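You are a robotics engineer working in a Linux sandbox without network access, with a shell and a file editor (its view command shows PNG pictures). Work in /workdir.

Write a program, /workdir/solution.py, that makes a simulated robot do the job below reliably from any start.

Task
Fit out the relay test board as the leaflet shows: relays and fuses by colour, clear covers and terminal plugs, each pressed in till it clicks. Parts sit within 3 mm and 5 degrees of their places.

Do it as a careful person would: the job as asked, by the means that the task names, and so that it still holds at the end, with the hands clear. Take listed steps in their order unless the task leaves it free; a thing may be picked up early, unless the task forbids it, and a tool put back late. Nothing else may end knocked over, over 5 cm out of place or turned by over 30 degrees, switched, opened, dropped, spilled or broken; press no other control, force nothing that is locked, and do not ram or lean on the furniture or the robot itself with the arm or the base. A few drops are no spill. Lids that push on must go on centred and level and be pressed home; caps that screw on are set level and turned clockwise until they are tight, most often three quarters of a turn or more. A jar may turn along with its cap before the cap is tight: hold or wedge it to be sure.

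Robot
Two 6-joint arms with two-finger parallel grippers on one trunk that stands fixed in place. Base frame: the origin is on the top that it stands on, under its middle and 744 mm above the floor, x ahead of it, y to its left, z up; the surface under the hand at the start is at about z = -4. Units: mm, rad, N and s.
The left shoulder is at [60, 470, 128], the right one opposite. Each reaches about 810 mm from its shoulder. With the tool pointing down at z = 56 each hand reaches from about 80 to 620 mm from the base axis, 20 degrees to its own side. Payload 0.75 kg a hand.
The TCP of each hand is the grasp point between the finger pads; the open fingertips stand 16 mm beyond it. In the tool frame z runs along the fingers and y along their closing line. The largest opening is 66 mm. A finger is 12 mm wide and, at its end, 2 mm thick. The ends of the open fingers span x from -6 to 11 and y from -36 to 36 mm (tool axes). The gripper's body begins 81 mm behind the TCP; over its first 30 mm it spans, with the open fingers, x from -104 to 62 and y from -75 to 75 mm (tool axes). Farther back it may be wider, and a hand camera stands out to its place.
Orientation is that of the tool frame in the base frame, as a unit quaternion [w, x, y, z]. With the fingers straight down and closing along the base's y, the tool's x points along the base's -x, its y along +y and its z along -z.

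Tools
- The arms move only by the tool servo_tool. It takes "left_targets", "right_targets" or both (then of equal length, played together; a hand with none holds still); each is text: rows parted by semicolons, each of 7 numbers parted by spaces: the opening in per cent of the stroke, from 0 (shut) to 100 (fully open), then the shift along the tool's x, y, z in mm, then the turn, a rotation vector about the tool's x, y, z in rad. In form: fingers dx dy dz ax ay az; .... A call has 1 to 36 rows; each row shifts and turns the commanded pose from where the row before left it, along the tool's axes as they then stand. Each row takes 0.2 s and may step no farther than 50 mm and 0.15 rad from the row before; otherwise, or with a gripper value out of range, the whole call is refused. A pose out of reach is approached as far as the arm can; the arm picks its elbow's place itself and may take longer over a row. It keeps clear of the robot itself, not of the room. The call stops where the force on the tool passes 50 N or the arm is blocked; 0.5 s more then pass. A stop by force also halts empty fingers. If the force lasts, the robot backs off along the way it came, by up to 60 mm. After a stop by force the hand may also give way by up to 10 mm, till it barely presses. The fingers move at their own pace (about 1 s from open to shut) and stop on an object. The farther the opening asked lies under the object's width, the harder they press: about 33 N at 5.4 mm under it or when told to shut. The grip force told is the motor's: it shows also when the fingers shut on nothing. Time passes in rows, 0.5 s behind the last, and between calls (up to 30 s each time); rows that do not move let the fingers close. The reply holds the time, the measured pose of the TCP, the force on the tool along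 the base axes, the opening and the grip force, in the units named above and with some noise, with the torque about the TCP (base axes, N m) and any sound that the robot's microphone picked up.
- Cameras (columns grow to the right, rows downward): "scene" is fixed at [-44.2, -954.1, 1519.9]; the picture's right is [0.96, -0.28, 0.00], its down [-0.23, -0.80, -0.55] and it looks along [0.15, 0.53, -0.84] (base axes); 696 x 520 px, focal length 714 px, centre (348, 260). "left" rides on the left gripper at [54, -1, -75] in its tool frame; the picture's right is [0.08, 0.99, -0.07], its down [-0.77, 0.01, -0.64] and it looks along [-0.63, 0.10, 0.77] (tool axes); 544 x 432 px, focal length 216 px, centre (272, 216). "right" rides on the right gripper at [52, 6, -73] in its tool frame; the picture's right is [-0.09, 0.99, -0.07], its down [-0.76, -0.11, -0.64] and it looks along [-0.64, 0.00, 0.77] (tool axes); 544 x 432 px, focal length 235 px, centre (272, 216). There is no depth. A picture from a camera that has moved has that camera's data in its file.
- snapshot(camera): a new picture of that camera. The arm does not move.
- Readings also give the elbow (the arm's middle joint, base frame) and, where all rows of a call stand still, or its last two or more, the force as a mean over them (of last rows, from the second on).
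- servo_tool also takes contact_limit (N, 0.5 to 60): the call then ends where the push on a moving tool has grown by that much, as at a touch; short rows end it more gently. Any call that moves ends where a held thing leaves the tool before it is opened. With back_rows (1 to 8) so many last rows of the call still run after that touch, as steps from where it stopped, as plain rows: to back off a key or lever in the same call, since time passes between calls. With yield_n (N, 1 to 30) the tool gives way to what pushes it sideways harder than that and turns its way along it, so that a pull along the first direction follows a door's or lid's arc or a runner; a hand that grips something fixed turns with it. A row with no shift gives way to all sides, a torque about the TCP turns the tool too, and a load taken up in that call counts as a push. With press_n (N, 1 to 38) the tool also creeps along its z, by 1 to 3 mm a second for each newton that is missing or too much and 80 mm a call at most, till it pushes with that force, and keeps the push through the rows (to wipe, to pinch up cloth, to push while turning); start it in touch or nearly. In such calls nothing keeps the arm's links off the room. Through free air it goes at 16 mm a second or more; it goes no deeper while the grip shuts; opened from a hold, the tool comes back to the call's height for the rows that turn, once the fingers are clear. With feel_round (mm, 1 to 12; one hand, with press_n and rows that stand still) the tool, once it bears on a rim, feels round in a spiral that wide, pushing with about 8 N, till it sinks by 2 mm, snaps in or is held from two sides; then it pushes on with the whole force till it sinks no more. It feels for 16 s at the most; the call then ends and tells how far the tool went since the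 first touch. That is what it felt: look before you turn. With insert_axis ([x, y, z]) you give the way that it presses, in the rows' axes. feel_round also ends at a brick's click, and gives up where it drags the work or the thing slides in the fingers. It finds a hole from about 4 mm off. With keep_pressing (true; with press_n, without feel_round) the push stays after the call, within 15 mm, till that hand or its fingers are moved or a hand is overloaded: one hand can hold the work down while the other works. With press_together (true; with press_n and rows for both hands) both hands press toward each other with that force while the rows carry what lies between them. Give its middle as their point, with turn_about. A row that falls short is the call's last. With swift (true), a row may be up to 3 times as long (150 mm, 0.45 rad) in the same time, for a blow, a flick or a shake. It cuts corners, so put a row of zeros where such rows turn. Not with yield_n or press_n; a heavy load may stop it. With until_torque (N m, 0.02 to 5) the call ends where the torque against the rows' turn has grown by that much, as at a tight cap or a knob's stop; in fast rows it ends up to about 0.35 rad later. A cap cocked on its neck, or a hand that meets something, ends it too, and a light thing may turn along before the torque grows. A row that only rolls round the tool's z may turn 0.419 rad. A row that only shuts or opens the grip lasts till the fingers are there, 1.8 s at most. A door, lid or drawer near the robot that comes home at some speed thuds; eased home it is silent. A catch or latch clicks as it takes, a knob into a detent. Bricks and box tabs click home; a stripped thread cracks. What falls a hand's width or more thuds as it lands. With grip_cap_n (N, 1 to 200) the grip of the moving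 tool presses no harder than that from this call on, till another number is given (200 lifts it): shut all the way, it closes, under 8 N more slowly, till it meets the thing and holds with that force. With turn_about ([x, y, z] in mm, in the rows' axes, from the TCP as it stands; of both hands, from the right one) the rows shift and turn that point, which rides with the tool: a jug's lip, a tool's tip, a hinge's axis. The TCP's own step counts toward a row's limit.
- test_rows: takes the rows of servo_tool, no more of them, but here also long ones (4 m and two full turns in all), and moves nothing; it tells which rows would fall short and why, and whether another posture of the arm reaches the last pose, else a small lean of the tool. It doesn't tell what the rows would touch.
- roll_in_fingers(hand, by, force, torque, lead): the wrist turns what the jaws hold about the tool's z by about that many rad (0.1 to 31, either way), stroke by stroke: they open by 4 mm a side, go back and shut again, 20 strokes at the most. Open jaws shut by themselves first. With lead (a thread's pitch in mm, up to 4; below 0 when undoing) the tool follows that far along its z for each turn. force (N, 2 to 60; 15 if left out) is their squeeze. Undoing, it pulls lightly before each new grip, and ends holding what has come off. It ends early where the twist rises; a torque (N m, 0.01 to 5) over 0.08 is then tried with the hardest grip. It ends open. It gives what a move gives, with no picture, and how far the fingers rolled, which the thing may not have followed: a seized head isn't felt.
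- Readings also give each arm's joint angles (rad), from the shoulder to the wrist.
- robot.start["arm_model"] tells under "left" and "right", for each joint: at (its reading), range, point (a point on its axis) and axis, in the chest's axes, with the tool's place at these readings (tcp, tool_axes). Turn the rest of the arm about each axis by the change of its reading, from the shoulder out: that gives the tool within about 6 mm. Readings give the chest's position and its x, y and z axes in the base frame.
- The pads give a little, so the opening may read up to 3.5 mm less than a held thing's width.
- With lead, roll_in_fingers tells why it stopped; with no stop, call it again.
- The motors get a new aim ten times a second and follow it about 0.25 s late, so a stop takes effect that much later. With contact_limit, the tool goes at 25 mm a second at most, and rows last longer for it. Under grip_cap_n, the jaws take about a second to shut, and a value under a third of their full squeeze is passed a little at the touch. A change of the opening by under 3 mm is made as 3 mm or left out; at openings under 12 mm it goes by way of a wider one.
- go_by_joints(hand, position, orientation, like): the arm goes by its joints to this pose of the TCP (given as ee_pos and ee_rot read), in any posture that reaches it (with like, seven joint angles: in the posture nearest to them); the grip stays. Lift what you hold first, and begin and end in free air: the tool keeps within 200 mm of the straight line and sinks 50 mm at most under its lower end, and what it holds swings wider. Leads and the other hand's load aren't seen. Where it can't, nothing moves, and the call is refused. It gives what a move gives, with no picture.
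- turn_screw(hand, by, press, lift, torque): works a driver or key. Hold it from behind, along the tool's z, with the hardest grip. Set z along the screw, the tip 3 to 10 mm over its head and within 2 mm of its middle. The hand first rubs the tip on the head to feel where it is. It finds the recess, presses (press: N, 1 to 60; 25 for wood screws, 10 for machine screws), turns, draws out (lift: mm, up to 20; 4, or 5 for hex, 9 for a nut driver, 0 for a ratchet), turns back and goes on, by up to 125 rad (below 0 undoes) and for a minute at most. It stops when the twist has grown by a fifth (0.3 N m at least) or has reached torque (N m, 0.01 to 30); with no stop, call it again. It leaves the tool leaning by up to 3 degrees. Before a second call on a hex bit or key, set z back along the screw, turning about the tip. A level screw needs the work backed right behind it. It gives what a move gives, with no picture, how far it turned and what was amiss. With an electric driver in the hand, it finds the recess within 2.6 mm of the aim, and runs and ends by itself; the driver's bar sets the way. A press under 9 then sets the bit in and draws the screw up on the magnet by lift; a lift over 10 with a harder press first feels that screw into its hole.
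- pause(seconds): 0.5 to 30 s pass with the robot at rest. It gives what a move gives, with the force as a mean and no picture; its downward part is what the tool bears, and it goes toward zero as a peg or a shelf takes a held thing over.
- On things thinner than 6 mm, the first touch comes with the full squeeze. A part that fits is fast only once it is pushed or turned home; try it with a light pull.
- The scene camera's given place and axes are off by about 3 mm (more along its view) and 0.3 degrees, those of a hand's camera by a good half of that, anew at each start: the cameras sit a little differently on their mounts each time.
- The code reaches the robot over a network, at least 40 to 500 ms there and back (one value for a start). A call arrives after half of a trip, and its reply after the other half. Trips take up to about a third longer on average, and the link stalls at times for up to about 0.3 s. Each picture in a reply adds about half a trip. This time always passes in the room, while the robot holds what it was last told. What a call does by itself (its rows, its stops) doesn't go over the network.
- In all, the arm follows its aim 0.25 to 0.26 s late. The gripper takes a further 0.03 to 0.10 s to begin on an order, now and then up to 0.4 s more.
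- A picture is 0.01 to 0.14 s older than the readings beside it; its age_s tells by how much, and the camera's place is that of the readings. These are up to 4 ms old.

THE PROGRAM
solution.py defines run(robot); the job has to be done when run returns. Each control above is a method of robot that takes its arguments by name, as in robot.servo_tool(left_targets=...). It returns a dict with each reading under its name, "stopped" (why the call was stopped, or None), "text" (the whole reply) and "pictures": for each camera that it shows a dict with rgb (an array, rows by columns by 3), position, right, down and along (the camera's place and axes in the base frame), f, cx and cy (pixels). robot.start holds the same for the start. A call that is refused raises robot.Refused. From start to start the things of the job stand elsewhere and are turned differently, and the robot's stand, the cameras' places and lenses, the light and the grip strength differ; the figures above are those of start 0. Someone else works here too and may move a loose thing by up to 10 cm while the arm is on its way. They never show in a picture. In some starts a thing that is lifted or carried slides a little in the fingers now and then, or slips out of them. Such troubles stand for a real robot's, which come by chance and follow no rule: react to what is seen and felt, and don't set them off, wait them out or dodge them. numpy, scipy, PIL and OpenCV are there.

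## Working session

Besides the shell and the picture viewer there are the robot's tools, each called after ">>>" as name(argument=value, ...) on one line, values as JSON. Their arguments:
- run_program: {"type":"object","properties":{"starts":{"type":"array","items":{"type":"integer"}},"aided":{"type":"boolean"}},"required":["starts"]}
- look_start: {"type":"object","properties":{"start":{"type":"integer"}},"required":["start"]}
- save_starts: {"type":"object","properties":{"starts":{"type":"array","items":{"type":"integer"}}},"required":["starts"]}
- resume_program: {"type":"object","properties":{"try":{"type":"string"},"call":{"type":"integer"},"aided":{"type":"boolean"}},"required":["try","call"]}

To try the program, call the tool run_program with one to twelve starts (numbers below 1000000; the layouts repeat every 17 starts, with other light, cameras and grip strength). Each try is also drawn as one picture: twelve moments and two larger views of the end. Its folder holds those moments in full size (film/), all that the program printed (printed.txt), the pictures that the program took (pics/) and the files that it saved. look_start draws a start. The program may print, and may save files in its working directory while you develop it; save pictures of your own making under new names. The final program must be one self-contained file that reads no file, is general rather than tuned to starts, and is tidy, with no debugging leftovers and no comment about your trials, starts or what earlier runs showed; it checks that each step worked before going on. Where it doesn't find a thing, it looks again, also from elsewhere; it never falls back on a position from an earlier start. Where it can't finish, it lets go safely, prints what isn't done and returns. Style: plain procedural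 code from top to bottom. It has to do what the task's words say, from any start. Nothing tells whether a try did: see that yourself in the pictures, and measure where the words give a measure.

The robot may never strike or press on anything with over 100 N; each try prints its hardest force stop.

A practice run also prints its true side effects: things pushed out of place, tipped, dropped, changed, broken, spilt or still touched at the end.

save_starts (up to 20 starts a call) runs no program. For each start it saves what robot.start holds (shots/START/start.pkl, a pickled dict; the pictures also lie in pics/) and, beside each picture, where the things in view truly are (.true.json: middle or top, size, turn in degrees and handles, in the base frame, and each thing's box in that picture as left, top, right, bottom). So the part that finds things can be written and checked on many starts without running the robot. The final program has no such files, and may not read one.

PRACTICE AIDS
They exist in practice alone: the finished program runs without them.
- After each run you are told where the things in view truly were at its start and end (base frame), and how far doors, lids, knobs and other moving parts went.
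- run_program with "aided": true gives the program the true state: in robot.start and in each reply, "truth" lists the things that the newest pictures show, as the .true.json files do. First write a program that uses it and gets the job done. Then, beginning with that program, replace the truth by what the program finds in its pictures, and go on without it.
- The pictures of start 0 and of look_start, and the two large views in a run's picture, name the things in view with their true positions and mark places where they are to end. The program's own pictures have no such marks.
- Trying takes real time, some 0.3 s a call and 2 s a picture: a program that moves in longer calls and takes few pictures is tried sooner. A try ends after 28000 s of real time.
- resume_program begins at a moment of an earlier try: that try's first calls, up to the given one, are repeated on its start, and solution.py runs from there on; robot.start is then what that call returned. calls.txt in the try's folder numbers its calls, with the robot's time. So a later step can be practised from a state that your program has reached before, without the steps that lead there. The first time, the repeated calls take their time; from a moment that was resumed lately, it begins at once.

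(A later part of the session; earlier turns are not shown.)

```bash
cd /workdir && cat src/a_geometry.py src/b_shapes.py src/c_arm.py
```

```text
"""Fits out the relay test board: relays, covers, fuses and terminal plugs."""
import re
from functools import lru_cache
from itertools import product

import cv2
import numpy as np
from scipy.optimize import least_squares
from scipy.spatial import ConvexHull
from scipy.spatial.transform import Rotation


# ---------------------------------------------------------------- poses (4 x 4, mm)

def unit(v):
    return v / np.maximum(np.linalg.norm(v, axis=-1, keepdims=True), 1e-9)


def rotation(vector):
    return cv2.Rodrigues(np.asarray(vector, float))[0]


def turn_of(matrix):
    return Rotation.from_matrix(matrix[:3, :3]).as_rotvec()


def frame(place=(0, 0, 0), axes=None):
    pose = np.eye(4)
    pose[:3, 3] = place
    if axes is not None:
        pose[:3, :3] = axes[:3, :3]
    return pose


def about(axis, degrees):
    return frame(axes=rotation(np.eye(3)["xyz".index(axis)] * np.radians(degrees)))


def up(height):
    return frame((0, 0, height))


def inverse(pose):
    return frame(-pose[:3, :3].T @ pose[:3, 3], pose[:3, :3].T)


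def carry(pose, points):
    return np.asarray(points, float) @ pose[:3, :3].T + pose[:3, 3]


def nudged(pose, step):
    """The pose shifted by step[:3] and turned about its own origin by step[3:]."""
    return frame(pose[:3, 3] + step[:3], rotation(step[3:]) @ pose[:3, :3])


def gap(pose, goal):
    """The step that nudges pose into goal."""
    return np.r_[goal[:3, 3] - pose[:3, 3], turn_of(goal[:3, :3] @ pose[:3, :3].T)]


def heading(pose):
    return np.degrees(np.arctan2(pose[1, 0], pose[0, 0]))


def tilt(pose):
    return np.degrees(np.arccos(np.clip(pose[2, 2], -1, 1)))


def wrapped(degrees, period=360):
    return (degrees + period / 2) % period - period / 2


def spread(shift, degrees, axes=np.eye(3)):
    """How firmly a pose is known (its inverse covariance), from its standard deviations along these axes."""
    both = np.kron(np.eye(2), axes[:3, :3])
    return both / np.r_[np.ones(3) * shift, np.radians(np.ones(3) * degrees)] ** 2 @ both.T


# ---------------------------------------------------------------- shapes
# A shape is a list of convex faces (corners, paint). Its x points to the board's back,
# its y to the left and its z up. All shapes share one size factor, which is measured.

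PAINT = {
    "black": (0.2, 0.2, 0.21), "slot": (0.07, 0.07, 0.07), "iron": (0.43, 0.45, 0.47),
    "metal": (0.8, 0.8, 0.82), "white": (1.0, 1.0, 0.97), "cream": (1.0, 0.98, 0.92),
    "copper": (0.58, 0.35, 0.21), "blue": (0.19, 0.33, 0.72), "yellow": (0.74, 0.62, 0.18),
    "red": (0.8, 0.25, 0.2), "green": (0.29, 0.65, 0.39), "laminate": (0.14, 0.48, 0.28),
    "clear": (0.8, 0.72, 0.5), "finger": (0.15, 0.15, 0.15)}
PAINTS = list(PAINT)
CHANNELS = 54.4 * np.array([1.5, 0.5, -0.5, -1.5])


def prism(outline, z0, z1, paint):
    """An upright prism over an anticlockwise outline: its sides, then its top and bottom."""
    low, high = [np.c_[outline, np.full(len(outline), z)] for z in (z0, z1)]
    sides = [(np.array([low[i - 1], low[i], high[i], high[i - 1]]), paint) for i in range(len(low))]
    return sides + [(high, paint), (low[::-1], paint)]


def loft(one, other, paint):
    """The solid between two outlines in space."""
    middle = np.vstack([one, other]).mean(0)
    faces = [one, other]
    for i in range(len(one)):
        faces += [np.array([one[i - 1], one[i], other[i]]), np.array([one[i - 1], other[i], other[i - 1]])]
    return [(f if np.cross(f[1] - f[0], f[2] - f[0]) @ (f[0] - middle) > 0 else f[::-1], paint) for f in faces]


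def oblong(x0, x1, half, y=0):
    return np.array([(x0, y - half), (x1, y - half), (x1, y + half), (x0, y + half)], float)


def circle(x, y, radius, corners=20):
    angle = np.arange(corners) * 2 * np.pi / corners
    return np.c_[x + radius * np.cos(angle), y + radius * np.sin(angle)]


def box(x0, x1, half, z0, z1, paint, y=0):
    return prism(oblong(x0, x1, half, y), z0, z1, paint)


def top_mark(outline, z, paint):
    return [(np.c_[outline, np.full(len(outline), z + 0.05)], paint)]


def front_mark(x, half, z0, z1, paint, y=0):
    corners = [(y + half, z0), (y - half, z0), (y - half, z1), (y + half, z1)]
    return [(np.c_[np.full(4, x - 0.05), corners], paint)]


def label_faces(kind, y, colour):
    """The colour label on the front of a relay socket or a fuse holder."""
    x, z0, z1 = (17.48, 1.56, 8.72) if kind == "relay" else (-11.76, 2.65, 9.94)
    return front_mark(x, 10.31, z0, z1, colour, y)


def board_faces():
    faces = box(-69.4, 69.4, 116.7, -16.1, -3.6, "metal") + top_mark(oblong(-65.14, 65.14, 112.53), -0.05, "laminate")
    for x, y in oblong(-60.11, 60.11, 107.43):
        faces += top_mark(circle(x, y, 2.52, 10), 0.6, "metal")
    for y in CHANNELS:
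        faces += box(17.48, 59.75, 18.16, 0, 11.15, "black", y) + box(-11.76, 0.35, 16.61, 0, 13.47, "black", y)
        faces += top_mark(oblong(-7.85, -3.34, 13.31, y), 13.47, "slot")
        faces += box(-48.45, -47.47, 13.51, 0, 10.76, "green", y) + box(-35.58, -33.12, 13.43, 0, 16.26, "green", y)
        for side, x in ((1, 26.71), (-1, 42.78)):
            faces += top_mark(oblong(x, x + 4.04, 11.26, y), 11.15, "slot")
            faces += box(-47.47, -35.58, 0.49, 0, 10.76, "green", y + side * 13.02)
            stroke = oblong(-3.4, 3.4, 0.92) @ [[1, 0.73 * side], [0, 1]]
            faces += top_mark(stroke + (-57.96, y + 2.86), 0.05, "white")
    return faces


def relay_faces(colour):
    faces = box(-17.04, 17.04, 14, 6.5, 12.29, "black") + front_mark(-17.04, 10.36, 8.62, 11.02, "metal")
    for z0, z1 in ((12.29, 13.64), (35.46, 37.03)):
        faces += prism(circle(-3.92, 0, 12.14), z0, z1, "cream")
    for z0, z1, paint in ((13.64, 17.3, "copper"), (17.3, 31.49, colour), (31.49, 35.46, "copper")):
        faces += prism(circle(-3.92, 0, 11.05), z0, z1, paint)[:-2]
    faces += box(-7.6, 10.52, 7.87, 37.03, 39.2, "iron") + box(9.15, 10.52, 8.64, 12.29, 37.03, "black")
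    faces += box(11.83, 13, 9.94, 12.29, 36.67, "black")
    for y in (-7.74, 0, 7.74):
        faces += box(13.16, 14.06, 2.05, 12.29, 39.83, "copper", y)
    return faces


def cover_faces(colour):
    return box(-19.5, 19.5, 16.5, 0, 39.3, colour)


def fuse_faces(colour):
    faces = box(-3.96, 3.96, 13.93, 12.19, 29.4, colour) + box(-4.6, 4.6, 14.07, 29.4, 31.86, colour)
    for side in (-1, 1):
        digit = front_mark(-3.96, 1.97, 19.52, 23.35, "white", 2.39 * side)
        faces += digit + [(corners * (-1, -1, 1), paint) for corners, paint in digit]
        faces += top_mark(oblong(-0.97, 0.97, 1.37, 11.38 * side), 32.06, "metal")
        faces += box(-0.6, 0.6, 4.15, 0.74, 12.19, "metal", 8.06 * side)
    return faces


def plug_faces(colour):
    faces = box(-8.1, 8.1, 11.53, 8.44, 26.09, colour) + box(-1.5, 7.41, 10.58, 1.32, 8.44, colour)
    for y in (-7.7, 0, 7.7):
        faces += top_mark(circle(0.82, y, 2.94, 12), 26.09, "black") + top_mark(circle(0.82, y, 1.81, 12), 26.14, "metal")
        faces += front_mark(-8.1, 2.47, 11.79, 17.34, "black", y)
    return faces


def blade_faces(width):
    """The fingers' tapering ends, in the tool's frame."""
    tip = np.array([(7.7, 0, 15.9), (-2.1, 0, 15.9), (-2.1, 1.7, 15.9), (7.7, 1.7, 15.9)])
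    root = np.array([(15.2, 4.5, -34), (-20.3, 5.05, -34), (-20.3, 24, -34), (17.5, 24, -34)])
    ends = np.array([tip, root]) + (0, width / 2, 0)
    return loft(*ends, "finger") + loft(*ends * (1, -1, 1), "finger")


def knuckle_faces(width):
    outline = np.array([(16, -33), (25, -42), (27.5, -52), (23, -80), (-19, -80), (-25, -56), (-17.7, -33)])
    ends = np.array([np.insert(outline, 1, y + width / 2, 1) for y in (4.3, 24)])
    return loft(*ends, "finger") + loft(*ends * (1, -1, 1), "finger")


def mesh(faces, size=1.0):
    """The arrays that drawing and fitting need: corners, planes, colours and edges."""
    corners = np.vstack([face for face, _ in faces]) * size
    counts = np.array([len(face) for face, _ in faces])
    first = np.cumsum(counts) - counts
    normals = unit(np.cross(corners[first + 1] - corners[first], corners[first + 2] - corners[first]))
    following = np.arange(len(corners)) + 1
    following[first + counts - 1] = first
    return {"corners": corners, "first": first, "counts": counts, "normals": normals, "size": size,
            "following": following, "owner": np.repeat(np.arange(len(faces)), counts),
            "paint": np.array([PAINTS.index(paint) for _, paint in faces])}


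# ---------------------------------------------------------------- the arms
# "joints" are the readings. The true angles differ from them by "error", which is measured
# on the board. "aim" is where the command would bring the joints, sagging, if they had no
# friction; with it, each trails its aim by its "play".

JOINTS = [0, 1, 3, 4, 5, 6]
PLAY = np.array([[2.1, 1, 4, 2, 3.3, 2.5], [0, 14.5, 5, 0, 0, 0]]) / 1000
SAG = np.array([0, -25, -15, -24, -20, 0]) / 1000
STIFFNESS = np.array([300, 230, 330, 130, 130, 100]) * 1000.0
STROKE = 66.0
TIP = np.array([2.8, 0, 16])
DOWN = frame(axes=np.diag([-1.0, 1.0, -1.0]))


def forward(arm, angles):
    """The tool's pose at these joint angles, its Jacobian and the joints' places."""
    chain, axes, points = np.eye(4), [], []
    for axis, point, angle in zip(arm["axes"], arm["points"], angles - arm["zero"]):
        axes.append(chain[:3, :3] @ axis)
        points.append(carry(chain, point))
        turn = rotation(axis * angle)
        chain = chain @ frame(point - turn @ point, turn)
    pose = chain @ arm["tool"]
    return pose, np.vstack([np.cross(axes, pose[:3, 3] - points).T, np.transpose(axes)]), points


def levers(arm, joints):
    return forward(arm, joints)[1][2] / 500


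def play(arm, joints):
    return PLAY[0] + PLAY[1] * np.abs(levers(arm, joints))


def command_for(arm, aim):
    return forward(arm, aim - SAG * levers(arm, aim))[0]


def bend(arm, joints, error):
    """How far the true angles lie from the readings: an offset, and a flex that grows with the lever."""
    return error[:6] + error[6:] * levers(arm, joints)


def true_pose(arm, joints, error):
    return forward(arm, joints + bend(arm, joints, error))[0]


def posture(arm, goal, margin=0.08):
    """The joint readings at which the tool truly stands at the goal, or None if it can't."""
    angles = arm["zero"].copy()
    now, then = [pose[:3, 3] - 200 * pose[:3, 2] - arm["points"][1] for pose in (arm["tool"], goal)]
    if np.linalg.norm(then) > 615:
        return None
    angles[0] += arm["axes"][0, 2] * np.arctan2(now[0] * then[1] - now[1] * then[0], now[:2] @ then[:2])
    pose, jacobian, _ = forward(arm, angles)
    angles[5] += gap(pose, goal)[3:] @ jacobian[3:, 5]
    for _ in range(16):
        pose, jacobian, _ = forward(arm, angles)
        step = np.linalg.lstsq(jacobian, gap(pose, goal), rcond=None)[0]
        angles += step / max(1, np.abs(step).max() / 0.5)
        if np.abs(step).max() < 1e-3:
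            joints = wrapped(angles - bend(arm, angles, arm["error"]), 2 * np.pi)
            room = np.r_[joints - arm["range"][:, 0], arm["range"][:, 1] - joints, joints[[2, 4]] - 0.3]
            return joints if room.min() > margin else None
    return None


def take_readings(arm, reply):
    side = arm["side"]
    arm["joints"] = np.array(reply[side + "_joint angles"])[JOINTS]
    arm["pose"] = true_pose(arm, arm["joints"], arm["error"])
    arm["width"] = reply[side + "_width"]
    arm["force"] = np.array(reply[side + "_wrist_force"])


def arm_of(robot, side):
    model = robot.start["arm_model"][side]
    chest = np.array(robot.start["chest position"])
    arm = {"robot": robot, "side": side, "sign": 1 if side == "left" else -1,
           "zero": np.array(model["at"])[JOINTS], "range": np.array(model["range"])[JOINTS],
           "axes": unit(np.array(model["axis"])[JOINTS]), "points": np.array(model["point"])[JOINTS] + chest,
           "tool": frame(model["tcp"] + chest, Rotation.from_matrix(np.transpose(model["tool_axes"])).as_matrix()),
           "opening": STROKE, "error": np.zeros(12), "doubt": 1.0, "clicked": False, "sounds": [], "sightings": []}
    take_readings(arm, robot.start)
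    arm["aim"] = arm["joints"]
    return arm


def rows_for(arm, aims):
    commands = [command_for(arm, aim) for aim in [arm["aim"], *aims]]
    steps = [inverse(before) @ after for before, after in zip(commands, commands[1:])]
    rows = [np.r_[100 * arm["opening"] / STROKE, step[:3, 3], turn_of(step)] for step in steps]
    return {arm["side"] + "_targets": "; ".join(" ".join("%.6f" % value for value in row) for row in rows)}


def send(arm, aims, free=False):
    """Commands these aims, one row each; false if the arm didn't get through them.

    After a move through free air, the readings correct the idea of where the aim lies.
    """
    for first in range(0, len(aims), 36):
        expected = arm["joints"]
        for aim in aims[first:first + 36]:
            expected = np.clip(expected, aim - play(arm, aim), aim + play(arm, aim))
        try:
            reply = arm["robot"].servo_tool(**rows_for(arm, aims[first:first + 36]))
        except arm["robot"].Refused as refusal:
            debug("REFUSED", refusal)
            return False
        take_readings(arm, reply)
        for sound in re.findall("snap|click|pop", " ".join(re.findall("heard.*", reply["text"]))):
            arm["clicked"] = sound != "pop"
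            arm["sounds"].append(1 if arm["clicked"] else -1)
        if reply["stopped"] or "out of reach" in reply["text"]:
            arm["aim"], arm["doubt"] = arm["joints"], 1.0
            return False
        arm["aim"] = aim
        if free:
            arm["aim"] = aim + arm["doubt"] * (arm["joints"] - expected)
            arm["doubt"] = max(arm["doubt"] / (1 + arm["doubt"]), 0.25)
    return True


def clears_body(arm, pose):
    """Asks the robot whether the arm can come down to this pose without meeting the robot itself."""
    aims = [posture(arm, up(height) @ pose, 0.01) for height in (30, -5)]
    if any(aim is None for aim in aims):
        return False
    rows = rows_for(arm, list(np.linspace(arm["aim"], aims[0], 5)[1:]) + aims[1:])
    return not re.search(r"fall short: row [\d, ]*5", arm["robot"].test_rows(**rows)["text"])


def in_rows(arm, aims):
    """The aims, with others put between them where a step is too long for one row."""
    rows = [arm["aim"]]
    for aim in aims:
        step = gap(forward(arm, rows[-1])[0], forward(arm, aim)[0])
        count = int(max(np.linalg.norm(step[:3]) / 42, np.linalg.norm(step[3:]) / 0.13)) + 1
        rows += list(np.linspace(rows[-1], aim, count + 1)[1:])
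    return rows[1:]


def led(arm, path):
    """The aims that take the joints along a path of readings: each leads its joint by the play."""
    aims, before = [], arm["joints"]
    lead = np.clip((arm["aim"] - before) / play(arm, before), -1, 1)
    for joints in path:
        moves = np.abs(joints - before) > 0.0009
        lead = np.where(moves, np.sign(joints - before), lead)
        aims = aims or [before + 0.8 * lead * play(arm, before)]
        before = np.where(moves, joints, before)
        aims.append(before + lead * play(arm, before))
    return in_rows(arm, aims)


def straight(arm, goal, stride):
    """The joint readings along a straight line to the goal, as far as they are within reach."""
    step = gap(arm["pose"], goal)
    count = int(max(np.linalg.norm(step[:3]) / stride, np.linalg.norm(step[3:]) / 0.08)) + 1
    path = [posture(arm, nudged(arm["pose"], step * (i + 1) / count), 0.01) for i in range(count)]
    return [joints for joints in path if joints is not None and np.abs(joints - arm["joints"]).max() < 2] or [arm["joints"]]


def swing(arm, start, goal):
    """The joint readings from one posture to another, in steps that fit into rows."""
    poses = [forward(arm, start + (goal - start) * i / 8)[0] for i in range(9)]
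    steps = np.array([gap(a, b) for a, b in zip(poses, poses[1:])]).reshape(8, 2, 3)
    count = int(8 * np.max(np.linalg.norm(steps, axis=2) / (28, 0.1))) + 1
    return [start + (goal - start) * part for part in np.r_[0.3 / count, (np.arange(count) + 0.7) / count, 1]]


def glide(arm, goal, stride=12.0, free=True):
    return send(arm, led(arm, straight(arm, goal, stride)), free)


def grip(arm, opening):
    arm["opening"] = float(np.clip(opening, 0, STROKE))
    return send(arm, [arm["aim"]] * 2)


def press(arm, goal, newtons):
    """Aims at the goal, and so much beyond it that the fingertips push straight down with this force."""
    aim = led(arm, straight(arm, goal, 50))[-1]
    push = np.array([0, 0, -newtons])
    aim = aim + forward(arm, aim)[1].T @ np.r_[push, np.cross(goal[:3, :3] @ TIP, push)] / STIFFNESS
    return send(arm, in_rows(arm, list(np.linspace(arm["aim"], aim, 6)[1:]) + [aim]))


def relax(arm):
    return send(arm, in_rows(arm, np.linspace(arm["aim"], arm["joints"], 4)[1:]))


def bear_down(arm, home, most):
    """Presses towards a pose, harder step by step, till it clicks, the fingers slide past it or the force is reached."""
    for newtons in range(9, most + 14, 7):
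        if arm["clicked"] or not press(arm, home, newtons):
            break
        debug("press", newtons, arm["force"], gap(home, arm["pose"])[:3], arm["clicked"], arm["width"])
        if arm["force"][2] > most or arm["pose"][2, 3] < home[2, 3] - 3:
            break
    relax(arm)


def wiggle(arm, radius):
    """Circles the fingertips by the wrist, so that a part resting on a rim finds its way in."""
    aims = []
    for step in range(1, 17):
        lean = np.array([0, 0, 0, np.cos(step * np.pi / 4), np.sin(step * np.pi / 4), 0])
        aims.append(arm["aim"] + lean * (PLAY[0] + radius / 225 * min(step / 8, 1)))
    return send(arm, aims + [arm["aim"]])
```

```bash
cd /workdir && cat src/d_vision.py src/e_board.py
```

```text
# ---------------------------------------------------------------- pictures

FINE = 2
CRISP = 0.75
TONES = np.array([[1, 1, 1], [2.1, -2.1, 0], [1.2, 1.2, -2.4]], np.float32).T / 3
COLOURS = np.array(list(PAINT.values()), np.float32)
PLAN = {"rgb": np.zeros((260, 150)), "f": 2000.0, "centre": np.array([75, 130]), "fingers": [],
        "pose": frame((300, 0, 10000), np.diag([1.0, -1.0, -1.0]))}
CELLS = np.dstack([*np.meshgrid(300 + 5.0 * np.arange(-75, 75), -5.0 * np.arange(-130, 130)), PLAN["rgb"]])


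def tone(rgb):
    """Log brightness, red against green, and yellow against blue."""
    return np.log(np.maximum(rgb, 0) + np.float32(0.06)) @ TONES


def blur_of(rgb):
    """How wide a camera draws a sharp edge, judged by how much more blur it takes to flatten the edges."""
    grey = rgb.astype(np.float32).mean(2)
    before, after = [np.hypot(cv2.Sobel(image, -1, 1, 0), cv2.Sobel(image, -1, 0, 1))
                     for image in (grey, cv2.GaussianBlur(grey, (0, 0), 1.5))]
    edges = (after > np.percentile(after, 98)) & (cv2.Canny(np.uint8(cv2.GaussianBlur(grey, (0, 0), 1)), 30, 60) > 0)
    return 1.5 / np.sqrt(max(np.median(before[edges] / after[edges]) ** 2 - 1, 1))


def view_of(picture, tints):
    """A picture with its colour cast taken out, and sharpened if its camera is a soft one."""
    axes = Rotation.from_matrix(np.array([picture[k] for k in ("right", "down", "along")]).T).as_matrix()
    rgb = soft = picture["rgb"].astype(np.float32) / tints["white"]
    for _ in range(2 * (tints["blur"] > CRISP + 0.05)):
        rgb = rgb + soft - cv2.GaussianBlur(rgb, (0, 0), np.sqrt(tints["blur"] ** 2 - CRISP ** 2))
    return {"rgb": np.maximum(rgb, 0), "bench": tints["bench"], "f": picture["f"], "fingers": [],
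            "centre": np.array([picture["cx"], picture["cy"]]) - 0.5, "pose": frame(picture["position"], axes)}


def pixels(view, points):
    """Where points given in the camera's frame show."""
    return view["f"] * points[..., :2] / np.maximum(points[..., 2:], 1) + view["centre"]


def project(view, points):
    return pixels(view, carry(inverse(view["pose"]), points))


def ray_to_height(view, pixel, z):
    ray = view["pose"][:3, :3] @ np.r_[(pixel - view["centre"]) / view["f"], 1]
    return view["pose"][:3, 3] + ray * (z - view["pose"][2, 3]) / min(ray[2], -1e-3)


def sample(image, at, border=cv2.BORDER_REPLICATE):
    at = at.astype(np.float32)
    return cv2.remap(image, at[..., 0], at[..., 1], cv2.INTER_LINEAR, borderMode=border)


def from_above(view, image, z):
    """An image of this view, laid onto the plan of the bench at height z."""
    return sample(image, project(view, CELLS + (0, 0, z)).clip(-9, 9999), cv2.BORDER_CONSTANT)


def tints_of(picture):
    """The colour that a camera gives to bright, plain things, the hue that it gives to the bench, and its blur."""
    rgb = cv2.blur(picture["rgb"], (5, 5)).reshape(-1, 3)[::7].astype(np.float32)
    plain = rgb[rgb.min(1) > 0.62 * rgb.max(1)]
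    low, high = np.percentile(plain.sum(1), [84, 96])
    tints = {"white": plain[(plain.sum(1) >= low) & (plain.sum(1) <= high)].mean(0), "bench": None,
             "blur": blur_of(picture["rgb"])}
    view = view_of(picture, tints)
    hues = tone(from_above(view, view["rgb"], 0))[50:-50, 25:-35, 1:]
    return dict(tints, bench=np.median(hues[np.linalg.norm(hues, axis=2) > 0.16], 0))


def window(view, point, radius):
    """The part of a view that shows everything within this distance of a point."""
    paint_maps(view)
    at = project(view, point + radius * np.vstack([np.eye(3), -np.eye(3)]))
    low = np.clip(at.min(0) - 10, 0, np.array(view["rgb"].shape[1::-1]) - 20).astype(int)
    high = np.maximum(at.max(0) + 10, low + 20).astype(int)
    cut = np.s_[low[1]:high[1], low[0]:high[0]]
    return dict(view, rgb=view["rgb"][cut].copy(), maps=view["maps"][(..., *cut)], hidden=view["hidden"][cut],
                centre=view["centre"] - low, fingers=view["fingers"] if view["hidden"][cut].any() else [])


def in_front(polygon):
    """The part of a polygon that lies before the lens."""
    depth, kept = polygon[:, 2] - 6, []
    for i in range(len(polygon)):
        if depth[i - 1] * depth[i] < 0:
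            kept.append(polygon[i - 1] + (polygon[i] - polygon[i - 1]) * depth[i - 1] / (depth[i - 1] - depth[i]))
        if depth[i] >= 0:
            kept.append(polygon[i])
    return np.array(kept)


def draw(view, things, fine=FINE):
    """Which face of the (mesh, pose) pairs shows at each pixel, with the faces' planes, paints and normals."""
    height, width = np.array(view["rgb"].shape[:2]) * fine
    shown = np.full((height, width), -1, np.int16)
    nearness = np.zeros((height, width), np.float32)
    across = (((np.arange(width) + 0.5) / fine - 0.5 - view["centre"][0]) / view["f"]).astype(np.float32)
    down = (((np.arange(height) + 0.5) / fine - 0.5 - view["centre"][1]) / view["f"]).astype(np.float32)
    planes, base = [], 0
    for shape, pose in things:
        local = inverse(view["pose"]) @ pose
        corners, normals = carry(local, shape["corners"]), shape["normals"] @ local[:3, :3].T
        reach = np.sum(normals * corners[shape["first"]], 1)
        planes.append((normals / np.minimum(reach, -1e-3)[:, None]).astype(np.float32))
        for face in np.flatnonzero(reach < -1e-3):
            polygon = corners[shape["first"][face]:][:shape["counts"][face]]
            if polygon[:, 2].min() < 6:
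                polygon = in_front(polygon)
                if len(polygon) < 3:
                    continue
            outline = (pixels(view, polygon) + 0.5) * fine - 0.5
            x0, y0 = np.maximum(outline.min(0), 0).astype(int)
            x1, y1 = np.minimum(outline.max(0) + 2, (width, height)).astype(int)
            if x1 <= x0 or y1 <= y0:
                continue
            mask = np.zeros((y1 - y0, x1 - x0), np.uint8)
            cv2.fillConvexPoly(mask, np.round((outline - (x0, y0)) * 8).astype(np.int32), 1, shift=3)
            a, b, c = planes[-1][face]
            near = (a * across[x0:x1] + c + b * down[y0:y1, None]) * mask
            nearer = near > nearness[y0:y1, x0:x1]
            np.copyto(nearness[y0:y1, x0:x1], near, where=nearer)
            shown[y0:y1, x0:x1][nearer] = base + face
        base += len(normals)
    paints = np.concatenate([shape["paint"] for shape, _ in things] + [[-1]])
    normals = np.vstack([shape["normals"] @ pose[:3, :3].T for shape, pose in things] + [np.zeros(3)])
    return shown, np.vstack(planes + [np.zeros(3)]), paints, normals


def shaded(paints, normals):
    return COLOURS[paints] * (0.72 + 0.36 * normals[:, 2:]).astype(np.float32)


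def visible_edges(view, shape, pose, others):
    """Points along the shape's visible edges, with their outward normals in the picture and both sides' colours."""
    shown, planes, paints, normals = draw(view, [(shape, pose)] + list(others) + view["fingers"])
    local = inverse(view["pose"]) @ pose
    corners = carry(local, shape["corners"])
    start, end = pixels(view, corners), pixels(view, corners[shape["following"]])
    length = np.linalg.norm(end - start, axis=1)
    facing = -np.sum((shape["normals"] @ local[:3, :3].T)[shape["owner"]] * unit(corners), 1)
    usable = (facing > 0) & (np.minimum(corners[:, 2], corners[shape["following"], 2]) > 10) & (length > 1.2)
    count = np.where(usable, np.clip(np.round(length / 4), 1, 40), 0).astype(int)
    edge = np.repeat(np.arange(len(count)), count)
    part = ((np.arange(len(edge)) - (np.cumsum(count) - count)[edge] + 0.5) / count[edge])[:, None]
    points = shape["corners"][edge] * (1 - part) + shape["corners"][shape["following"][edge]] * part
    seen = carry(local, points)
    at, outward = pixels(view, seen), unit(end - start)[edge][:, ::-1] * (-1, 1)
    keep = np.all((at > 4) & (at < np.array(view["rgb"].shape[1::-1]) - 5), 1)
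    sides = []
    for offset in (-0.8, 0.8):
        spot = np.round((at + offset * outward + 0.5) * FINE - 0.5).astype(int) * keep[:, None]
        sides.append(shown[spot[:, 1], spot[:, 0]])
    inner, outer = sides
    beyond = np.sum(planes[outer] * seen, 1)
    same_paint = paints[inner] == paints[outer]
    keep &= (inner == shape["owner"][edge]) | ((paints[inner] == shape["paint"][shape["owner"][edge]])
                                              & ~same_paint & (np.sum(planes[inner] * seen, 1) < 1.04)
                                              & (np.sum(normals[inner] * normals[shape["owner"][edge]], 1) > 0.7))
    keep &= (beyond < 1.002) & ~(same_paint & (np.sum(normals[inner] * normals[outer], 1) > 0.6))
    keep &= ~(same_paint & (paints[inner] >= PAINTS.index("clear")))
    colours = shaded(paints, normals)
    weight = np.minimum(length[edge] / count[edge], 4) / 4 * np.where(same_paint & (beyond > 0.998), 0.5, 1)
    return {"points": points[keep], "at": at[keep], "outward": outward[keep], "weight": weight[keep],
            "inner": colours[inner[keep]], "outer": colours[outer[keep]], "open": outer[keep] < 0,
            "paint": paints[inner[keep]], "beside": paints[outer[keep]], "sheen": np.clip(1.2 - 2 * facing[edge[keep]], 0.1, 0.6),
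            "edge": edge[keep], "part": part[keep]}


def likeness(tones, colours, slack=1.0):
    miss = (tones - tone(colours)) / (np.array([0.6, 0.26, 0.3], np.float32) * slack)
    return np.exp(-0.5 * np.sum(miss * miss, -1))


def edge_candidates(view, edges, reach):
    """For each edge point, the offsets along its normal at which such an edge shows, and how clearly."""
    steps = np.arange(-2 * reach - 4, 2 * reach + 5) / 2
    line = edges["at"][:, None] + steps[:, None] * edges["outward"][:, None]
    along = edges["outward"][:, None, ::-1] * (1, -1)
    rgb = sum(sample(view["rgb"], line + along * tap) for tap in (-1.3, 0, 1.3)) / 3
    tones = tone(rgb)
    change = (rgb[:, 5:-3] - rgb[:, 3:-5]) / np.sqrt(rgb[:, 4:-4].mean(2, keepdims=True) + 0.05)
    strength = np.linalg.norm(change, axis=2)
    inner, outer = edges["inner"][:, None], edges["outer"][:, None]
    glossy = edges["beside"] == PAINTS.index("laminate")
    unknown = (edges["open"] | glossy)[:, None]
    expected = np.where(unknown[..., None], rgb[:, 8:] - inner, outer - inner)
    agrees = np.sum(unit(change) * unit(expected), 2)
    sure = np.linalg.norm(expected, axis=2) > 0.2 * np.linalg.norm(inner, axis=2)
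    sure &= (edges["paint"] != edges["beside"])[:, None]
    match = np.where(sure, np.clip(0.4 + agrees, 0.03, 1), 0.8)
    match *= 1 - (1 - edges["sheen"][:, None]) * (1 - likeness(tones[:, 1:-7], inner, 1.3))
    match *= np.where(unknown, 1, 0.25 + 0.75 * likeness(tones[:, 7:-1], outer, 1.3))
    clear = edges["paint"] == PAINTS.index("clear")
    strength[clear] = np.maximum(change[clear] @ np.float32([-1.6, -0.9, 2.5]), 0)
    match[clear] = 1
    before, here, after = strength[:, :-2], strength[:, 1:-1], strength[:, 2:]
    merit = (here > before) * (here >= after) * match[:, 1:-1] * here ** 2 / (here ** 2 + 0.07 ** 2)
    merit *= np.sqrt(here / ((strength * (match > 0.2)).max(1, keepdims=True) + 1e-3)).clip(0, 1)
    offset = steps[5:-5] + 0.25 * (after - before) / np.maximum(2 * here - before - after, 1e-6)
    best = np.argsort(-merit, 1)[:, :4]
    return np.take_along_axis(offset, best, 1).clip(-reach, reach), np.take_along_axis(merit, best, 1)


def settle_edges(view, edges, offsets, merits, pose, prior, firmness, widths):
    """Moves the pose till its edges lie on the candidates; gives pose, support and information."""
    axes = view["pose"][:3, :3]
    for width in widths:
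        arms = edges["points"] @ pose[:3, :3].T
        seen = (arms + pose[:3, 3] - view["pose"][:3, 3]) @ axes
        miss = offsets - np.sum((pixels(view, seen) - edges["at"]) * edges["outward"], 1)[:, None]
        pull = merits * np.exp(-0.5 * (miss / width) ** 2)
        total = pull.sum(1)
        slope = np.c_[edges["outward"], -np.sum(edges["outward"] * seen[:, :2], 1) / seen[:, 2]]
        slope = (slope * view["f"] / seen[:, 2:]) @ axes.T
        jacobian = np.c_[slope, np.cross(arms, slope)]
        weight = edges["weight"] * total / (total + 0.2) / max(width, 0.9) ** 2
        information = jacobian.T @ (jacobian * weight[:, None])
        push = jacobian.T @ (weight * np.sum(pull * miss, 1) / (total + 1e-9)) + firmness @ gap(pose, prior)
        pose = nudged(pose, np.linalg.solve(information + firmness, push))
    edges["hit"] = (merits * np.exp(-0.5 * (miss / 0.9) ** 2)).max(1)
    edges["aim"] = np.sum(pull * offsets, 1) / (total + 1e-9)
    return pose, float(edges["hit"] @ edges["weight"]), information


def fit(view, shape, prior, firmness, others=(), start=None, reaches=(7, 3)):
    """Fits a shape's edges to the picture. Quality is the share of its outline that the picture bears out."""
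    pose = prior if start is None else start
    for reach in reaches:
        edges = visible_edges(view, shape, pose, others)
        if len(edges["at"]) < 12:
            return {"pose": pose, "quality": 0.0, "support": 0.0, "information": np.zeros((6, 6))}
        offsets, merits = edge_candidates(view, edges, reach)
        stride = 0.55 * reach * np.median(carry(inverse(view["pose"]) @ pose, edges["points"])[:, 2]) / view["f"]
        shifts = [(0, 0)] + ([] if reach < 5 else list(circle(0, 0, stride, 6)))
        widths = np.geomspace(max(0.33 * reach, 1.2), 0.7, 9)
        trials = [settle_edges(view, edges, offsets, merits, frame(view["pose"][:3, :2] @ shift) @ pose,
                               prior, firmness, widths) for shift in shifts]
        pose, support, information = max(trials, key=lambda t: t[1] - 0.5 * gap(t[0], prior) @ firmness @ gap(t[0], prior))
    return {"pose": pose, "quality": support / edges["weight"].sum(), "support": support,
            "information": information, "edges": edges}


def paint_maps(view):
    """How much each pixel looks like each paint; pixels behind the fingers are undecided."""
    if "maps" not in view:
        tones = tone(cv2.GaussianBlur(view["rgb"], (0, 0), 0.8))
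        view["maps"] = np.array([likeness(tones, 0.85 * colour, 1.2) for colour in COLOURS])
        (red, yellow), (bench_red, bench_yellow) = tones.transpose(2, 0, 1)[1:], view["bench"]
        plain = np.interp(red, [bench_red, 0], [bench_yellow, -0.03])
        view["maps"][PAINTS.index("clear")] = np.clip((yellow - plain - 0.03) / 0.08, 0, 1) * (
            (yellow < 0.42) & (red > 0.85 * bench_red) & (red < 0.06 + 0.4 * yellow))
        view["hidden"] = np.zeros(tones.shape[:2], bool)
        if view["fingers"]:
            view["hidden"] = draw(view, view["fingers"], 1)[0] >= 0
        view["maps"][:, view["hidden"]] = 0.25
    return view["maps"]


def slide(view, shape, pose, reach):
    """Slides a shape across the picture to where its colours match best; gives the pose and the match."""
    maps = paint_maps(view)
    shown, _, paints, _ = draw(view, [(shape, pose)], 1)
    inside = (shown >= 0).astype(np.uint8)
    rows, columns = np.nonzero(cv2.dilate(inside, np.ones((7, 7), np.uint8)))
    if inside.sum() < 20:
        return pose, 0.0
    chosen = np.random.default_rng(0).permutation(len(rows))[:500]
    rows, columns = rows[chosen], columns[chosen]
    paint = paints[shown[rows, columns]]
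    counts = np.bincount(paint[paint >= 0], minlength=len(PAINTS))
    weight = np.where(paint >= 0, 1 / np.sqrt(counts[paint] + 10), 0)
    weight = np.where(paint >= 0, weight / weight.sum(), -0.3 / max(np.sum(paint < 0), 1))
    paint = np.where(paint >= 0, paint, counts.argmax())
    best = np.zeros(2, int)
    for stride, span in ((3, int(reach / 3) + 1), (1, 2)):
        shifts = best + stride * np.mgrid[-span:span + 1, -span:span + 1].reshape(2, -1).T
        scores = maps[paint, (rows + shifts[:, 1:]).clip(0, maps.shape[1] - 1),
                      (columns + shifts[:, :1]).clip(0, maps.shape[2] - 1)] @ weight
        best = shifts[scores.argmax()]
    middle = carry(pose, shape["corners"].mean(0))
    return frame(ray_to_height(view, project(view, middle) + best, middle[2]) - middle) @ pose, float(scores.max())


# ---------------------------------------------------------------- the cameras and the board

def fingers_at(pose, width):
    return [(mesh(blade_faces(width) + knuckle_faces(width)), pose)]


def mount_camera(arm):
    """Finds where the hand's camera truly sits, from how it sees the fingers."""
    picture = arm["robot"].start["pictures"][arm["side"]]
    arm["tints"] = tints_of(picture)
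    view = view_of(picture, arm["tints"])
    view["pose"] = inverse(arm["pose"]) @ view["pose"]
    blades, knuckles = mesh(blade_faces(arm["width"])), [(mesh(knuckle_faces(arm["width"])), np.eye(4))]
    fits = [fit(view, blades, np.eye(4), spread(2.5, 0.01), knuckles, frame((x, 0, 0)), (9, 5, 3)) for x in (-3, 0, 3)]
    best = max(fits, key=quality_of)
    arm["eye"] = inverse(best["pose"]) @ view["pose"] if best["quality"] > 0.55 else view["pose"]


def located(arm, view):
    """The view, placed by what is known of the arm's errors."""
    tool = true_pose(arm, view["joints"], arm["error"])
    return dict(view, pose=tool @ arm["eye"], fingers=fingers_at(tool, view["width"]))


def look(arm):
    picture = arm["robot"].snapshot(camera=arm["side"])["pictures"][arm["side"]]
    return located(arm, dict(view_of(picture, arm["tints"]), joints=arm["joints"], width=arm["width"]))


def quality_of(found):
    return found["quality"]


def score_of(found):
    return found["score"]


def search(view, shape, guesses, reach, firmness, keep=3):
    """Slides each guess to its best place, fits the most likely ones and gives the best fit."""
    slid = sorted((slide(view, shape, guess, reach) for guess in guesses), key=lambda result: -result[1])
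    fits = []
    for pose, match in slid[:keep]:
        found = fit(view, shape, pose, firmness, reaches=(7, 4, 3))
        fits.append(dict(found, score=found["quality"] + match))
    return max(fits, key=score_of)


def track(view, shape, pose, reach, firmness):
    """The best fit near a known pose: by its edges alone, or after sliding it by its colours."""
    slid, plain = search(view, shape, [pose], reach, firmness), fit(view, shape, pose, firmness, reaches=(6, 3))
    return max(slid, dict(plain, score=plain["quality"] + slid["score"] - slid["quality"]), key=score_of)


def spot_board(view, shape):
    """The board, wherever it lies between the arms and however it is turned."""
    maps = [from_above(view, image, 22) for image in paint_maps(view)]
    plan = dict(PLAN, maps=np.array([image - cv2.blur(image, (11, 11)) for image in maps]))
    slid = [slide(plan, shape, frame((300, 0, 15)) @ about("z", yaw), 36) for yaw in range(0, 360, 8)]
    fits = []
    for rough, _ in sorted(slid, key=lambda result: -result[1])[:3]:
        sight = rough[:3, 3] - view["pose"][:3, 3]
        guesses = [frame(sight * far) @ rough @ about("z", yaw) for far in (-0.08, 0, 0.08) for yaw in (-4, 0, 4)]
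        fits.append(search(view, shape, guesses, 12, spread(20, 5), keep=2))
    best = max(fits, key=quality_of)["pose"]
    pitch = (CHANNELS[0] - CHANNELS[1]) * shape["size"]
    fits = [fit(view, shape, best @ frame((0, shift * pitch, 0)), spread(20, 5)) for shift in (-1, 0, 1)]
    return max(fits, key=lambda found: found["quality"] * found["support"])


def calibrate(job):
    """Solves for the board's place, the size of things and the joints' errors from all sightings of the board."""
    arms = list(job["arms"].values())
    doubt = np.radians([0.4, 0.8, 1.2, 2.5, 2.5, 2.5, 0.01, 0.5, 0.6, 0.6, 0.6, 0.01])

    def misses(x):
        board, errors = frame(x[:3], about("z", x[3])), x[5:].reshape(2, 12)
        result = [(errors / doubt).ravel(), [(x[4] - 1) / 0.08, (x[2] - 15) / 10]]
        for arm, error in zip(arms, errors):
            for joints, seen, weight in arm["sightings"]:
                camera = true_pose(arm, joints, error) @ arm["eye"]
                result.append(weight @ gap(camera @ frame(seen[:3, 3] * x[4], seen), board))
        return np.concatenate(result)

    first = np.r_[job["board"][:3, 3], heading(job["board"]), job["size"], arms[0]["error"], arms[1]["error"]]
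    x = least_squares(misses, first, loss="soft_l1", f_scale=2, x_scale="jac", max_nfev=25).x
    job["board"], job["size"] = frame(x[:3], about("z", x[3])), x[4]
    for arm, error in zip(arms, x[5:].reshape(2, 12)):
        arm["error"], arm["pose"] = error, true_pose(arm, arm["joints"], error)
    debug("calibrate", x[:5], np.degrees(x[5:11]), np.degrees(x[17:23]), np.abs(misses(x)[26:]).max())


def note_sighting(job, arm, view, found):
    seen = inverse(view["pose"]) @ found["pose"]
    covariance = 4 * np.linalg.inv(found["information"] + 1e-3 * np.eye(6)) + np.linalg.inv(spread(0.6, 0.2))
    weight = np.linalg.inv(np.linalg.cholesky(covariance))
    arm["sightings"].append((view["joints"], frame(seen[:3, 3] / job["size"], seen), weight))
    job.setdefault("board", found["pose"])
    calibrate(job)
```

```bash
cd /workdir && cat src/f_parts.py
```

```text
# ---------------------------------------------------------------- finding the parts
# seat: x and z of a fitted part on the board. rims: how far above that its foot meets an edge.
# period: the turn after which it is the same again. sure: the score from which a sighting counts.
# grips: for fingers that close along its y and along its x, the tips' x and z and the width to clear.
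# top: x and z of the point to press on. lean: how far it tips back in its tray. twins: the turns about
# y and z, at the height "middle", that leave its body's outline the same.
# A part is "astray" if it may lie any way up.

KINDS = {
    "relay": {"faces": relay_faces, "colours": ("blue", "yellow"), "seat": (38.6, 4.65), "rims": (6.5,),
              "period": 360, "sure": 0.85, "grips": ((-3.6, 19, 24.5), (-0.5, 20, 31)), "top": (0, 39.2),
              "lean": 0, "middle": 24, "twins": [(0, 0)]},
    "cover": {"faces": cover_faces, "colours": ("clear",), "seat": (38.6, 11.15), "rims": (33, 5.8),
              "period": 180, "sure": 1.15, "grips": ((0, 22, 33), (0, 22, 39)), "top": (0, 39.3),
              "lean": 0, "middle": 19.65, "twins": [(0, 0), (90, 0), (180, 0), (270, 0)]},
    "fuse": {"faces": fuse_faces, "colours": ("blue", "red"), "seat": (-5.7, 2.4), "rims": (11.1,),
             "period": 180, "sure": 0.72, "grips": ((0, 19, 29), (0, 21, 9)), "top": (0, 32.2),
             "lean": 0, "middle": 22, "twins": [(0, 0), (180, 0)]},
    "plug": {"faces": plug_faces, "colours": ("green",), "seat": (-44.6, 2.0), "rims": (15.3, 8.8),
             "period": 360, "sure": 0.97, "grips": ((1, 15, 24), (0, 19, 16.6)), "top": (2, 25.2),
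             "lean": 3, "middle": 17.26, "twins": list(product((0, 90, 180, 270), (0, 180)))}}


def grown(mask, by):
    return cv2.dilate(np.uint8(mask), np.ones((2 * by + 1,) * 2, np.uint8)) > 0


def bare_bench(view):
    """Where the view shows the bench itself."""
    hues, bench = tone(cv2.blur(view["rgb"], (3, 3)))[..., 1:], view["bench"]
    along = hues @ bench / (bench @ bench)
    return (along > 0.5) & (np.linalg.norm(hues - along[..., None] * bench, axis=2) < 0.3 * np.linalg.norm(bench) * along)


def rests_of(shape):
    """The ways a part can rest on a flat top, upright first, each with its middle over the origin."""
    turns = [about("x", 0), about("y", 90), about("y", -90), about("x", 90), about("x", -90), about("x", 180)]
    corners = np.vstack([shape["corners"], np.zeros(3)])
    middle = (corners.min(0) + corners.max(0)) / 2
    return [frame(-np.r_[carry(turn, middle)[:2], carry(turn, corners)[:, 2].min()]) @ turn for turn in turns]


def centre_of(part):
    return up(KINDS[part["kind"]]["middle"] * part["shape"]["size"])


def middle_of(part):
    return (part["pose"] @ centre_of(part))[:3, 3]


def apart(one, other):
    return np.linalg.norm((middle_of(one) - middle_of(other))[:2])


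def neighbours_of(job, part):
    return [other for other in job["parts"] if apart(part, other) < 125]


def swivelled(part, turn):
    """The part's pose after a turn about its middle, given in the base's axes."""
    return frame(middle_of(part)) @ turn @ frame(-middle_of(part)) @ part["pose"]


def on_board(job, point):
    return np.all(np.abs(carry(inverse(job["board"]), point)[..., :2]) < np.array([69, 117]) * job["size"], -1)


def fixtures(job, board=None):
    """The board and what has been fitted to it, as (mesh, pose) pairs."""
    if "plate" not in job:
        return []
    board = job["board"] if board is None else board
    return [(job["plate"], board)] + [(seat["shape"], board @ seat["place"]) for seat in job["seats"] if seat["done"]]


def unexplained(job, view):
    """The view, without the colours that the board and its fitted parts account for."""
    maps, things = paint_maps(view).copy(), fixtures(job)
    for layer in (things, [thing for thing in things if thing[0] is not job["shapes"]["cover", "clear"]]):
        shown, _, paints, _ = draw(view, layer, 1)
        for paint in map(PAINTS.index, ("copper", "blue", "yellow", "red", "green", "clear")):
            maps[paint, grown(paints[shown] == paint, 3)] = 0
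    maps[PAINTS.index("green"), grown(paints[shown] == PAINTS.index("laminate"), 3)] *= 0.4
    return dict(view, maps=maps)


def paints_of(view, part):
    """The paint of the part at each pixel, or -1 where it doesn't show."""
    shown, _, paints, _ = draw(view, [(part["shape"], part["pose"])], 1)
    return np.where(view["hidden"], -1, paints[shown])


def share_in_view(view, part):
    at = project(view, carry(part["pose"], part["shape"]["corners"][ConvexHull(part["shape"]["corners"]).vertices]))
    return sample(np.float32(~view["hidden"]), at[None], cv2.BORDER_CONSTANT).mean()


def details_match(view, part):
    """How well a plug's screws and wire holes, or the paler patch of a cover's open side, bear out its pose."""
    paints, tones = paints_of(view, part), tone(view["rgb"])
    own = paints == PAINTS.index(part["colour"])
    if part["kind"] == "plug" and own.any():
        green = np.clip(tones[..., 1] / min(np.median(tones[own, 1]), -0.1), 0, 1)
        return 6 * np.sum(0.7 - green[(paints >= 0) & ~own]) / own.sum()
    if part["kind"] == "cover" and own.any():
        corners = part["shape"]["corners"][-4:]
        rim = np.linspace(corners, np.roll(corners, 1, 0), 10)[1:-1].reshape(-1, 3)
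        at = project(view, carry(part["pose"], np.array([0.7 * rim, 1.15 * rim])))
        inner, outer = sample(cv2.blur(tones[..., 2], (3, 3)), at)
        within = sample(np.float32(~grown(~own, 1)), at, cv2.BORDER_CONSTANT).min(0)
        return np.mean(within * np.clip((outer - inner) / 0.08, -1, 1))
    return 0.0


def best_turn(view, part, period, reach, firmness, keep):
    """The best fit of a part near its pose, however it is turned about the upright."""
    part = dict(part, score=-1.0)
    for yaws, span in ((range(0, period, 30), reach), (range(0, period, 90), 2), (range(15, period, 15), 2)):
        guesses = [swivelled(part, about("z", yaw)) for yaw in yaws]
        part = max(part, {**part, **search(view, part["shape"], guesses, span, firmness, keep)}, key=score_of)
        if part["quality"] < 0.1:
            break
    return part


def agreed(poses, informations):
    """The pose that the fits of several views agree on, and how much they disagree."""
    weights = [np.linalg.inv(np.linalg.inv(one) + np.linalg.inv(spread(1.5, 2.5))) for one in informations]
    steps = [gap(poses[0], pose) for pose in poses]
    mean = np.linalg.solve(sum(weights), sum(weight @ step for weight, step in zip(weights, steps)))
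    return nudged(poses[0], mean), sum((step - mean) @ weight @ (step - mean) for weight, step in zip(weights, steps))


def oddness(job, part):
    """How far a pose is from resting on one of the part's faces and on the bench."""
    lean = min(np.linalg.norm(rest[2, :3] - part["pose"][2, :3]) for rest in rests_of(part["shape"]))
    height = carry(part["pose"], part["shape"]["corners"])[:, 2].min() - job["floor"]
    beyond = max(-8 - height, height - (55 if on_board(job, middle_of(part)) else 12), 0)
    return np.clip(lean - 0.12, 0, 0.25) / 3 + beyond / 60


def weighed(job, views, part, pose, firmness):
    """The part, fitted from this pose to all views and scored by them."""
    fits = [{**part, **track(view, part["shape"], pose, 6 * (len(views) - 1), firmness)} for view in views]
    pose, discord = agreed([one["pose"] for one in fits], [one["information"] + firmness for one in fits])
    part = dict(fits[0], pose=pose, details=np.mean([details_match(view, one) for view, one in zip(views, fits)]))
    part["extra"] = discord, oddness(job, part), part["details"]
    return dict(part, score=np.mean([one["score"] for one in fits]) - oddness(job, part) - min(discord / 150, 0.3))


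def likeliest(parts):
    return max(parts, key=lambda part: part["score"] + part["details"])


def patches(view, paint, level):
    """The plan of the bench at this height, showing where the view has patches of a paint."""
    plan = from_above(view, view["maps"][PAINTS.index(paint)] * ~(view["hidden"] | bare_bench(view)), level)
    if paint == "black":
        return 2 * (cv2.GaussianBlur(plan, (0, 0), 2.4) - 2 * cv2.GaussianBlur(plan, (0, 0), 8))
    return cv2.GaussianBlur(plan, (0, 0), 2.4 if paint == "clear" else 1) / {"clear": 3, "green": 2.4, "copper": 1.8}.get(paint, 1)


def peak_of(plan, level):
    return CELLS[np.unravel_index(plan.argmax(), plan.shape)] + (0, 0, level)


def identify(job, views, point, kind, colour, astray, expected=False):
    """The part of this kind that the views show at a point, if any."""
    views, facts = [unexplained(job, window(view, point, 55)) for view in views], KINDS[kind]
    view, shape = views[0], job["shapes"][kind, colour]
    reach = (11 + 3 * (kind == "cover") + 12 * (len(views) > 1)) * view["f"] / np.linalg.norm(point - view["pose"][:3, 3])
    ground = job["board"][2, 3] + 8 if on_board(job, point) else job["floor"]
    firmness = spread((6, 6, 8), (5, 5, 12)) if astray else spread((6, 6, 3), (1, 1, 12))
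    parts, keep = [], 3 + expected * (1 if astray else 6)
    for rest in rests_of(shape) if astray else [about("y", facts["lean"])]:
        part = {"kind": kind, "colour": colour, "shape": shape, "pose": rest, "astray": astray, "seen": 1, "rank": 0, "tried": []}
        height = middle_of(part)[2]
        part["pose"] = frame(ray_to_height(view, project(view, point), ground + height) - middle_of(part)) @ rest
        parts.append(best_turn(view, part, 360 if astray else facts["period"], reach, firmness, keep))
    best = likeliest(weighed(job, views, part, part["pose"], firmness) for part in parts)
    twins = [best["pose"] @ centre_of(best) @ about("y", y) @ about("z", z) @ inverse(centre_of(best))
             for y, z in facts["twins"][1:] if astray or y == 0]
    best = likeliest([best] + [weighed(job, views, best, pose, firmness) for pose in twins])
    leans = [swivelled(best, frame(axes=rotation((x, y, 0)))) for x, y in circle(0, 0, 0.35, 6) if len(views) > 1]
    best = likeliest([best] + [weighed(job, views, best, pose, spread((6, 6, 8), 10)) for pose in leans])
    if best["score"] < facts["sure"] - 0.12 * (astray or expected) or share_in_view(view, best) < 0.7:
        return None
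    own = paints_of(view, best) == PAINTS.index(colour)
    colour = max(facts["colours"], key=lambda name: view["maps"][PAINTS.index(name)][own].sum())
    return dict(best, colour=colour, shape=job["shapes"][kind, colour])


def spot_parts(job, view, around, radius, kinds=tuple(KINDS), astray=False):
    """The loose parts that a view shows within this distance of a point, but for those that are known."""
    rest, level = unexplained(job, view), job["floor"] + 24
    sight = unit(CELLS + (0, 0, level) - view["pose"][:3, 3])
    near = (np.linalg.norm(CELLS[..., :2] - around[:2], axis=2) < radius) & (sight[..., 2] < -0.6)
    known = [(part["shape"], part["pose"]) for part in job["parts"]] + fixtures(job) * (not astray)
    if known:
        rest["hidden"] = view["hidden"] | grown(draw(view, known, 1)[0] >= 0, 4)
    found = []
    for paint in ("yellow", "red", "blue", "copper", "green", "clear", "black"):
        suspects = {kind: colour for (kind, colour), shape in reversed(job["shapes"].items())
                    if kind in kinds and PAINTS.index(paint) in shape["paint"] and (paint != "black" or kind == "relay")}
        tried = ~near | (paint == "black") & grown(on_board(job, CELLS), 3)
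        for _ in range((4 if astray else 9) * bool(suspects)):
            plan = patches(rest, paint, level) * ~tried
            if plan.max() < 0.17:
                break
            point = peak_of(plan, level)
            tried |= np.linalg.norm(CELLS[..., :2] - point[:2], axis=2) < 22
            parts = list(filter(None, (identify(job, [view], point, kind, colour, astray) for kind, colour in suspects.items())))
            if parts:
                found.append(max(parts, key=score_of))
                rest["hidden"] = rest["hidden"] | grown(paints_of(view, found[-1]) >= 0, 1)
    return found


def note_parts(job, sighted):
    """Puts sighted parts on the list, the best sighting of each."""
    for part in sorted(sighted, key=score_of, reverse=True):
        known = [other for other in job["parts"] if apart(part, other) < 20]
        if known:
            known[0]["seen"] += 1
        else:
            job["parts"].append(part)


def forget(job, part):
    job["parts"] = [other for other in job["parts"] if other is not part]
```

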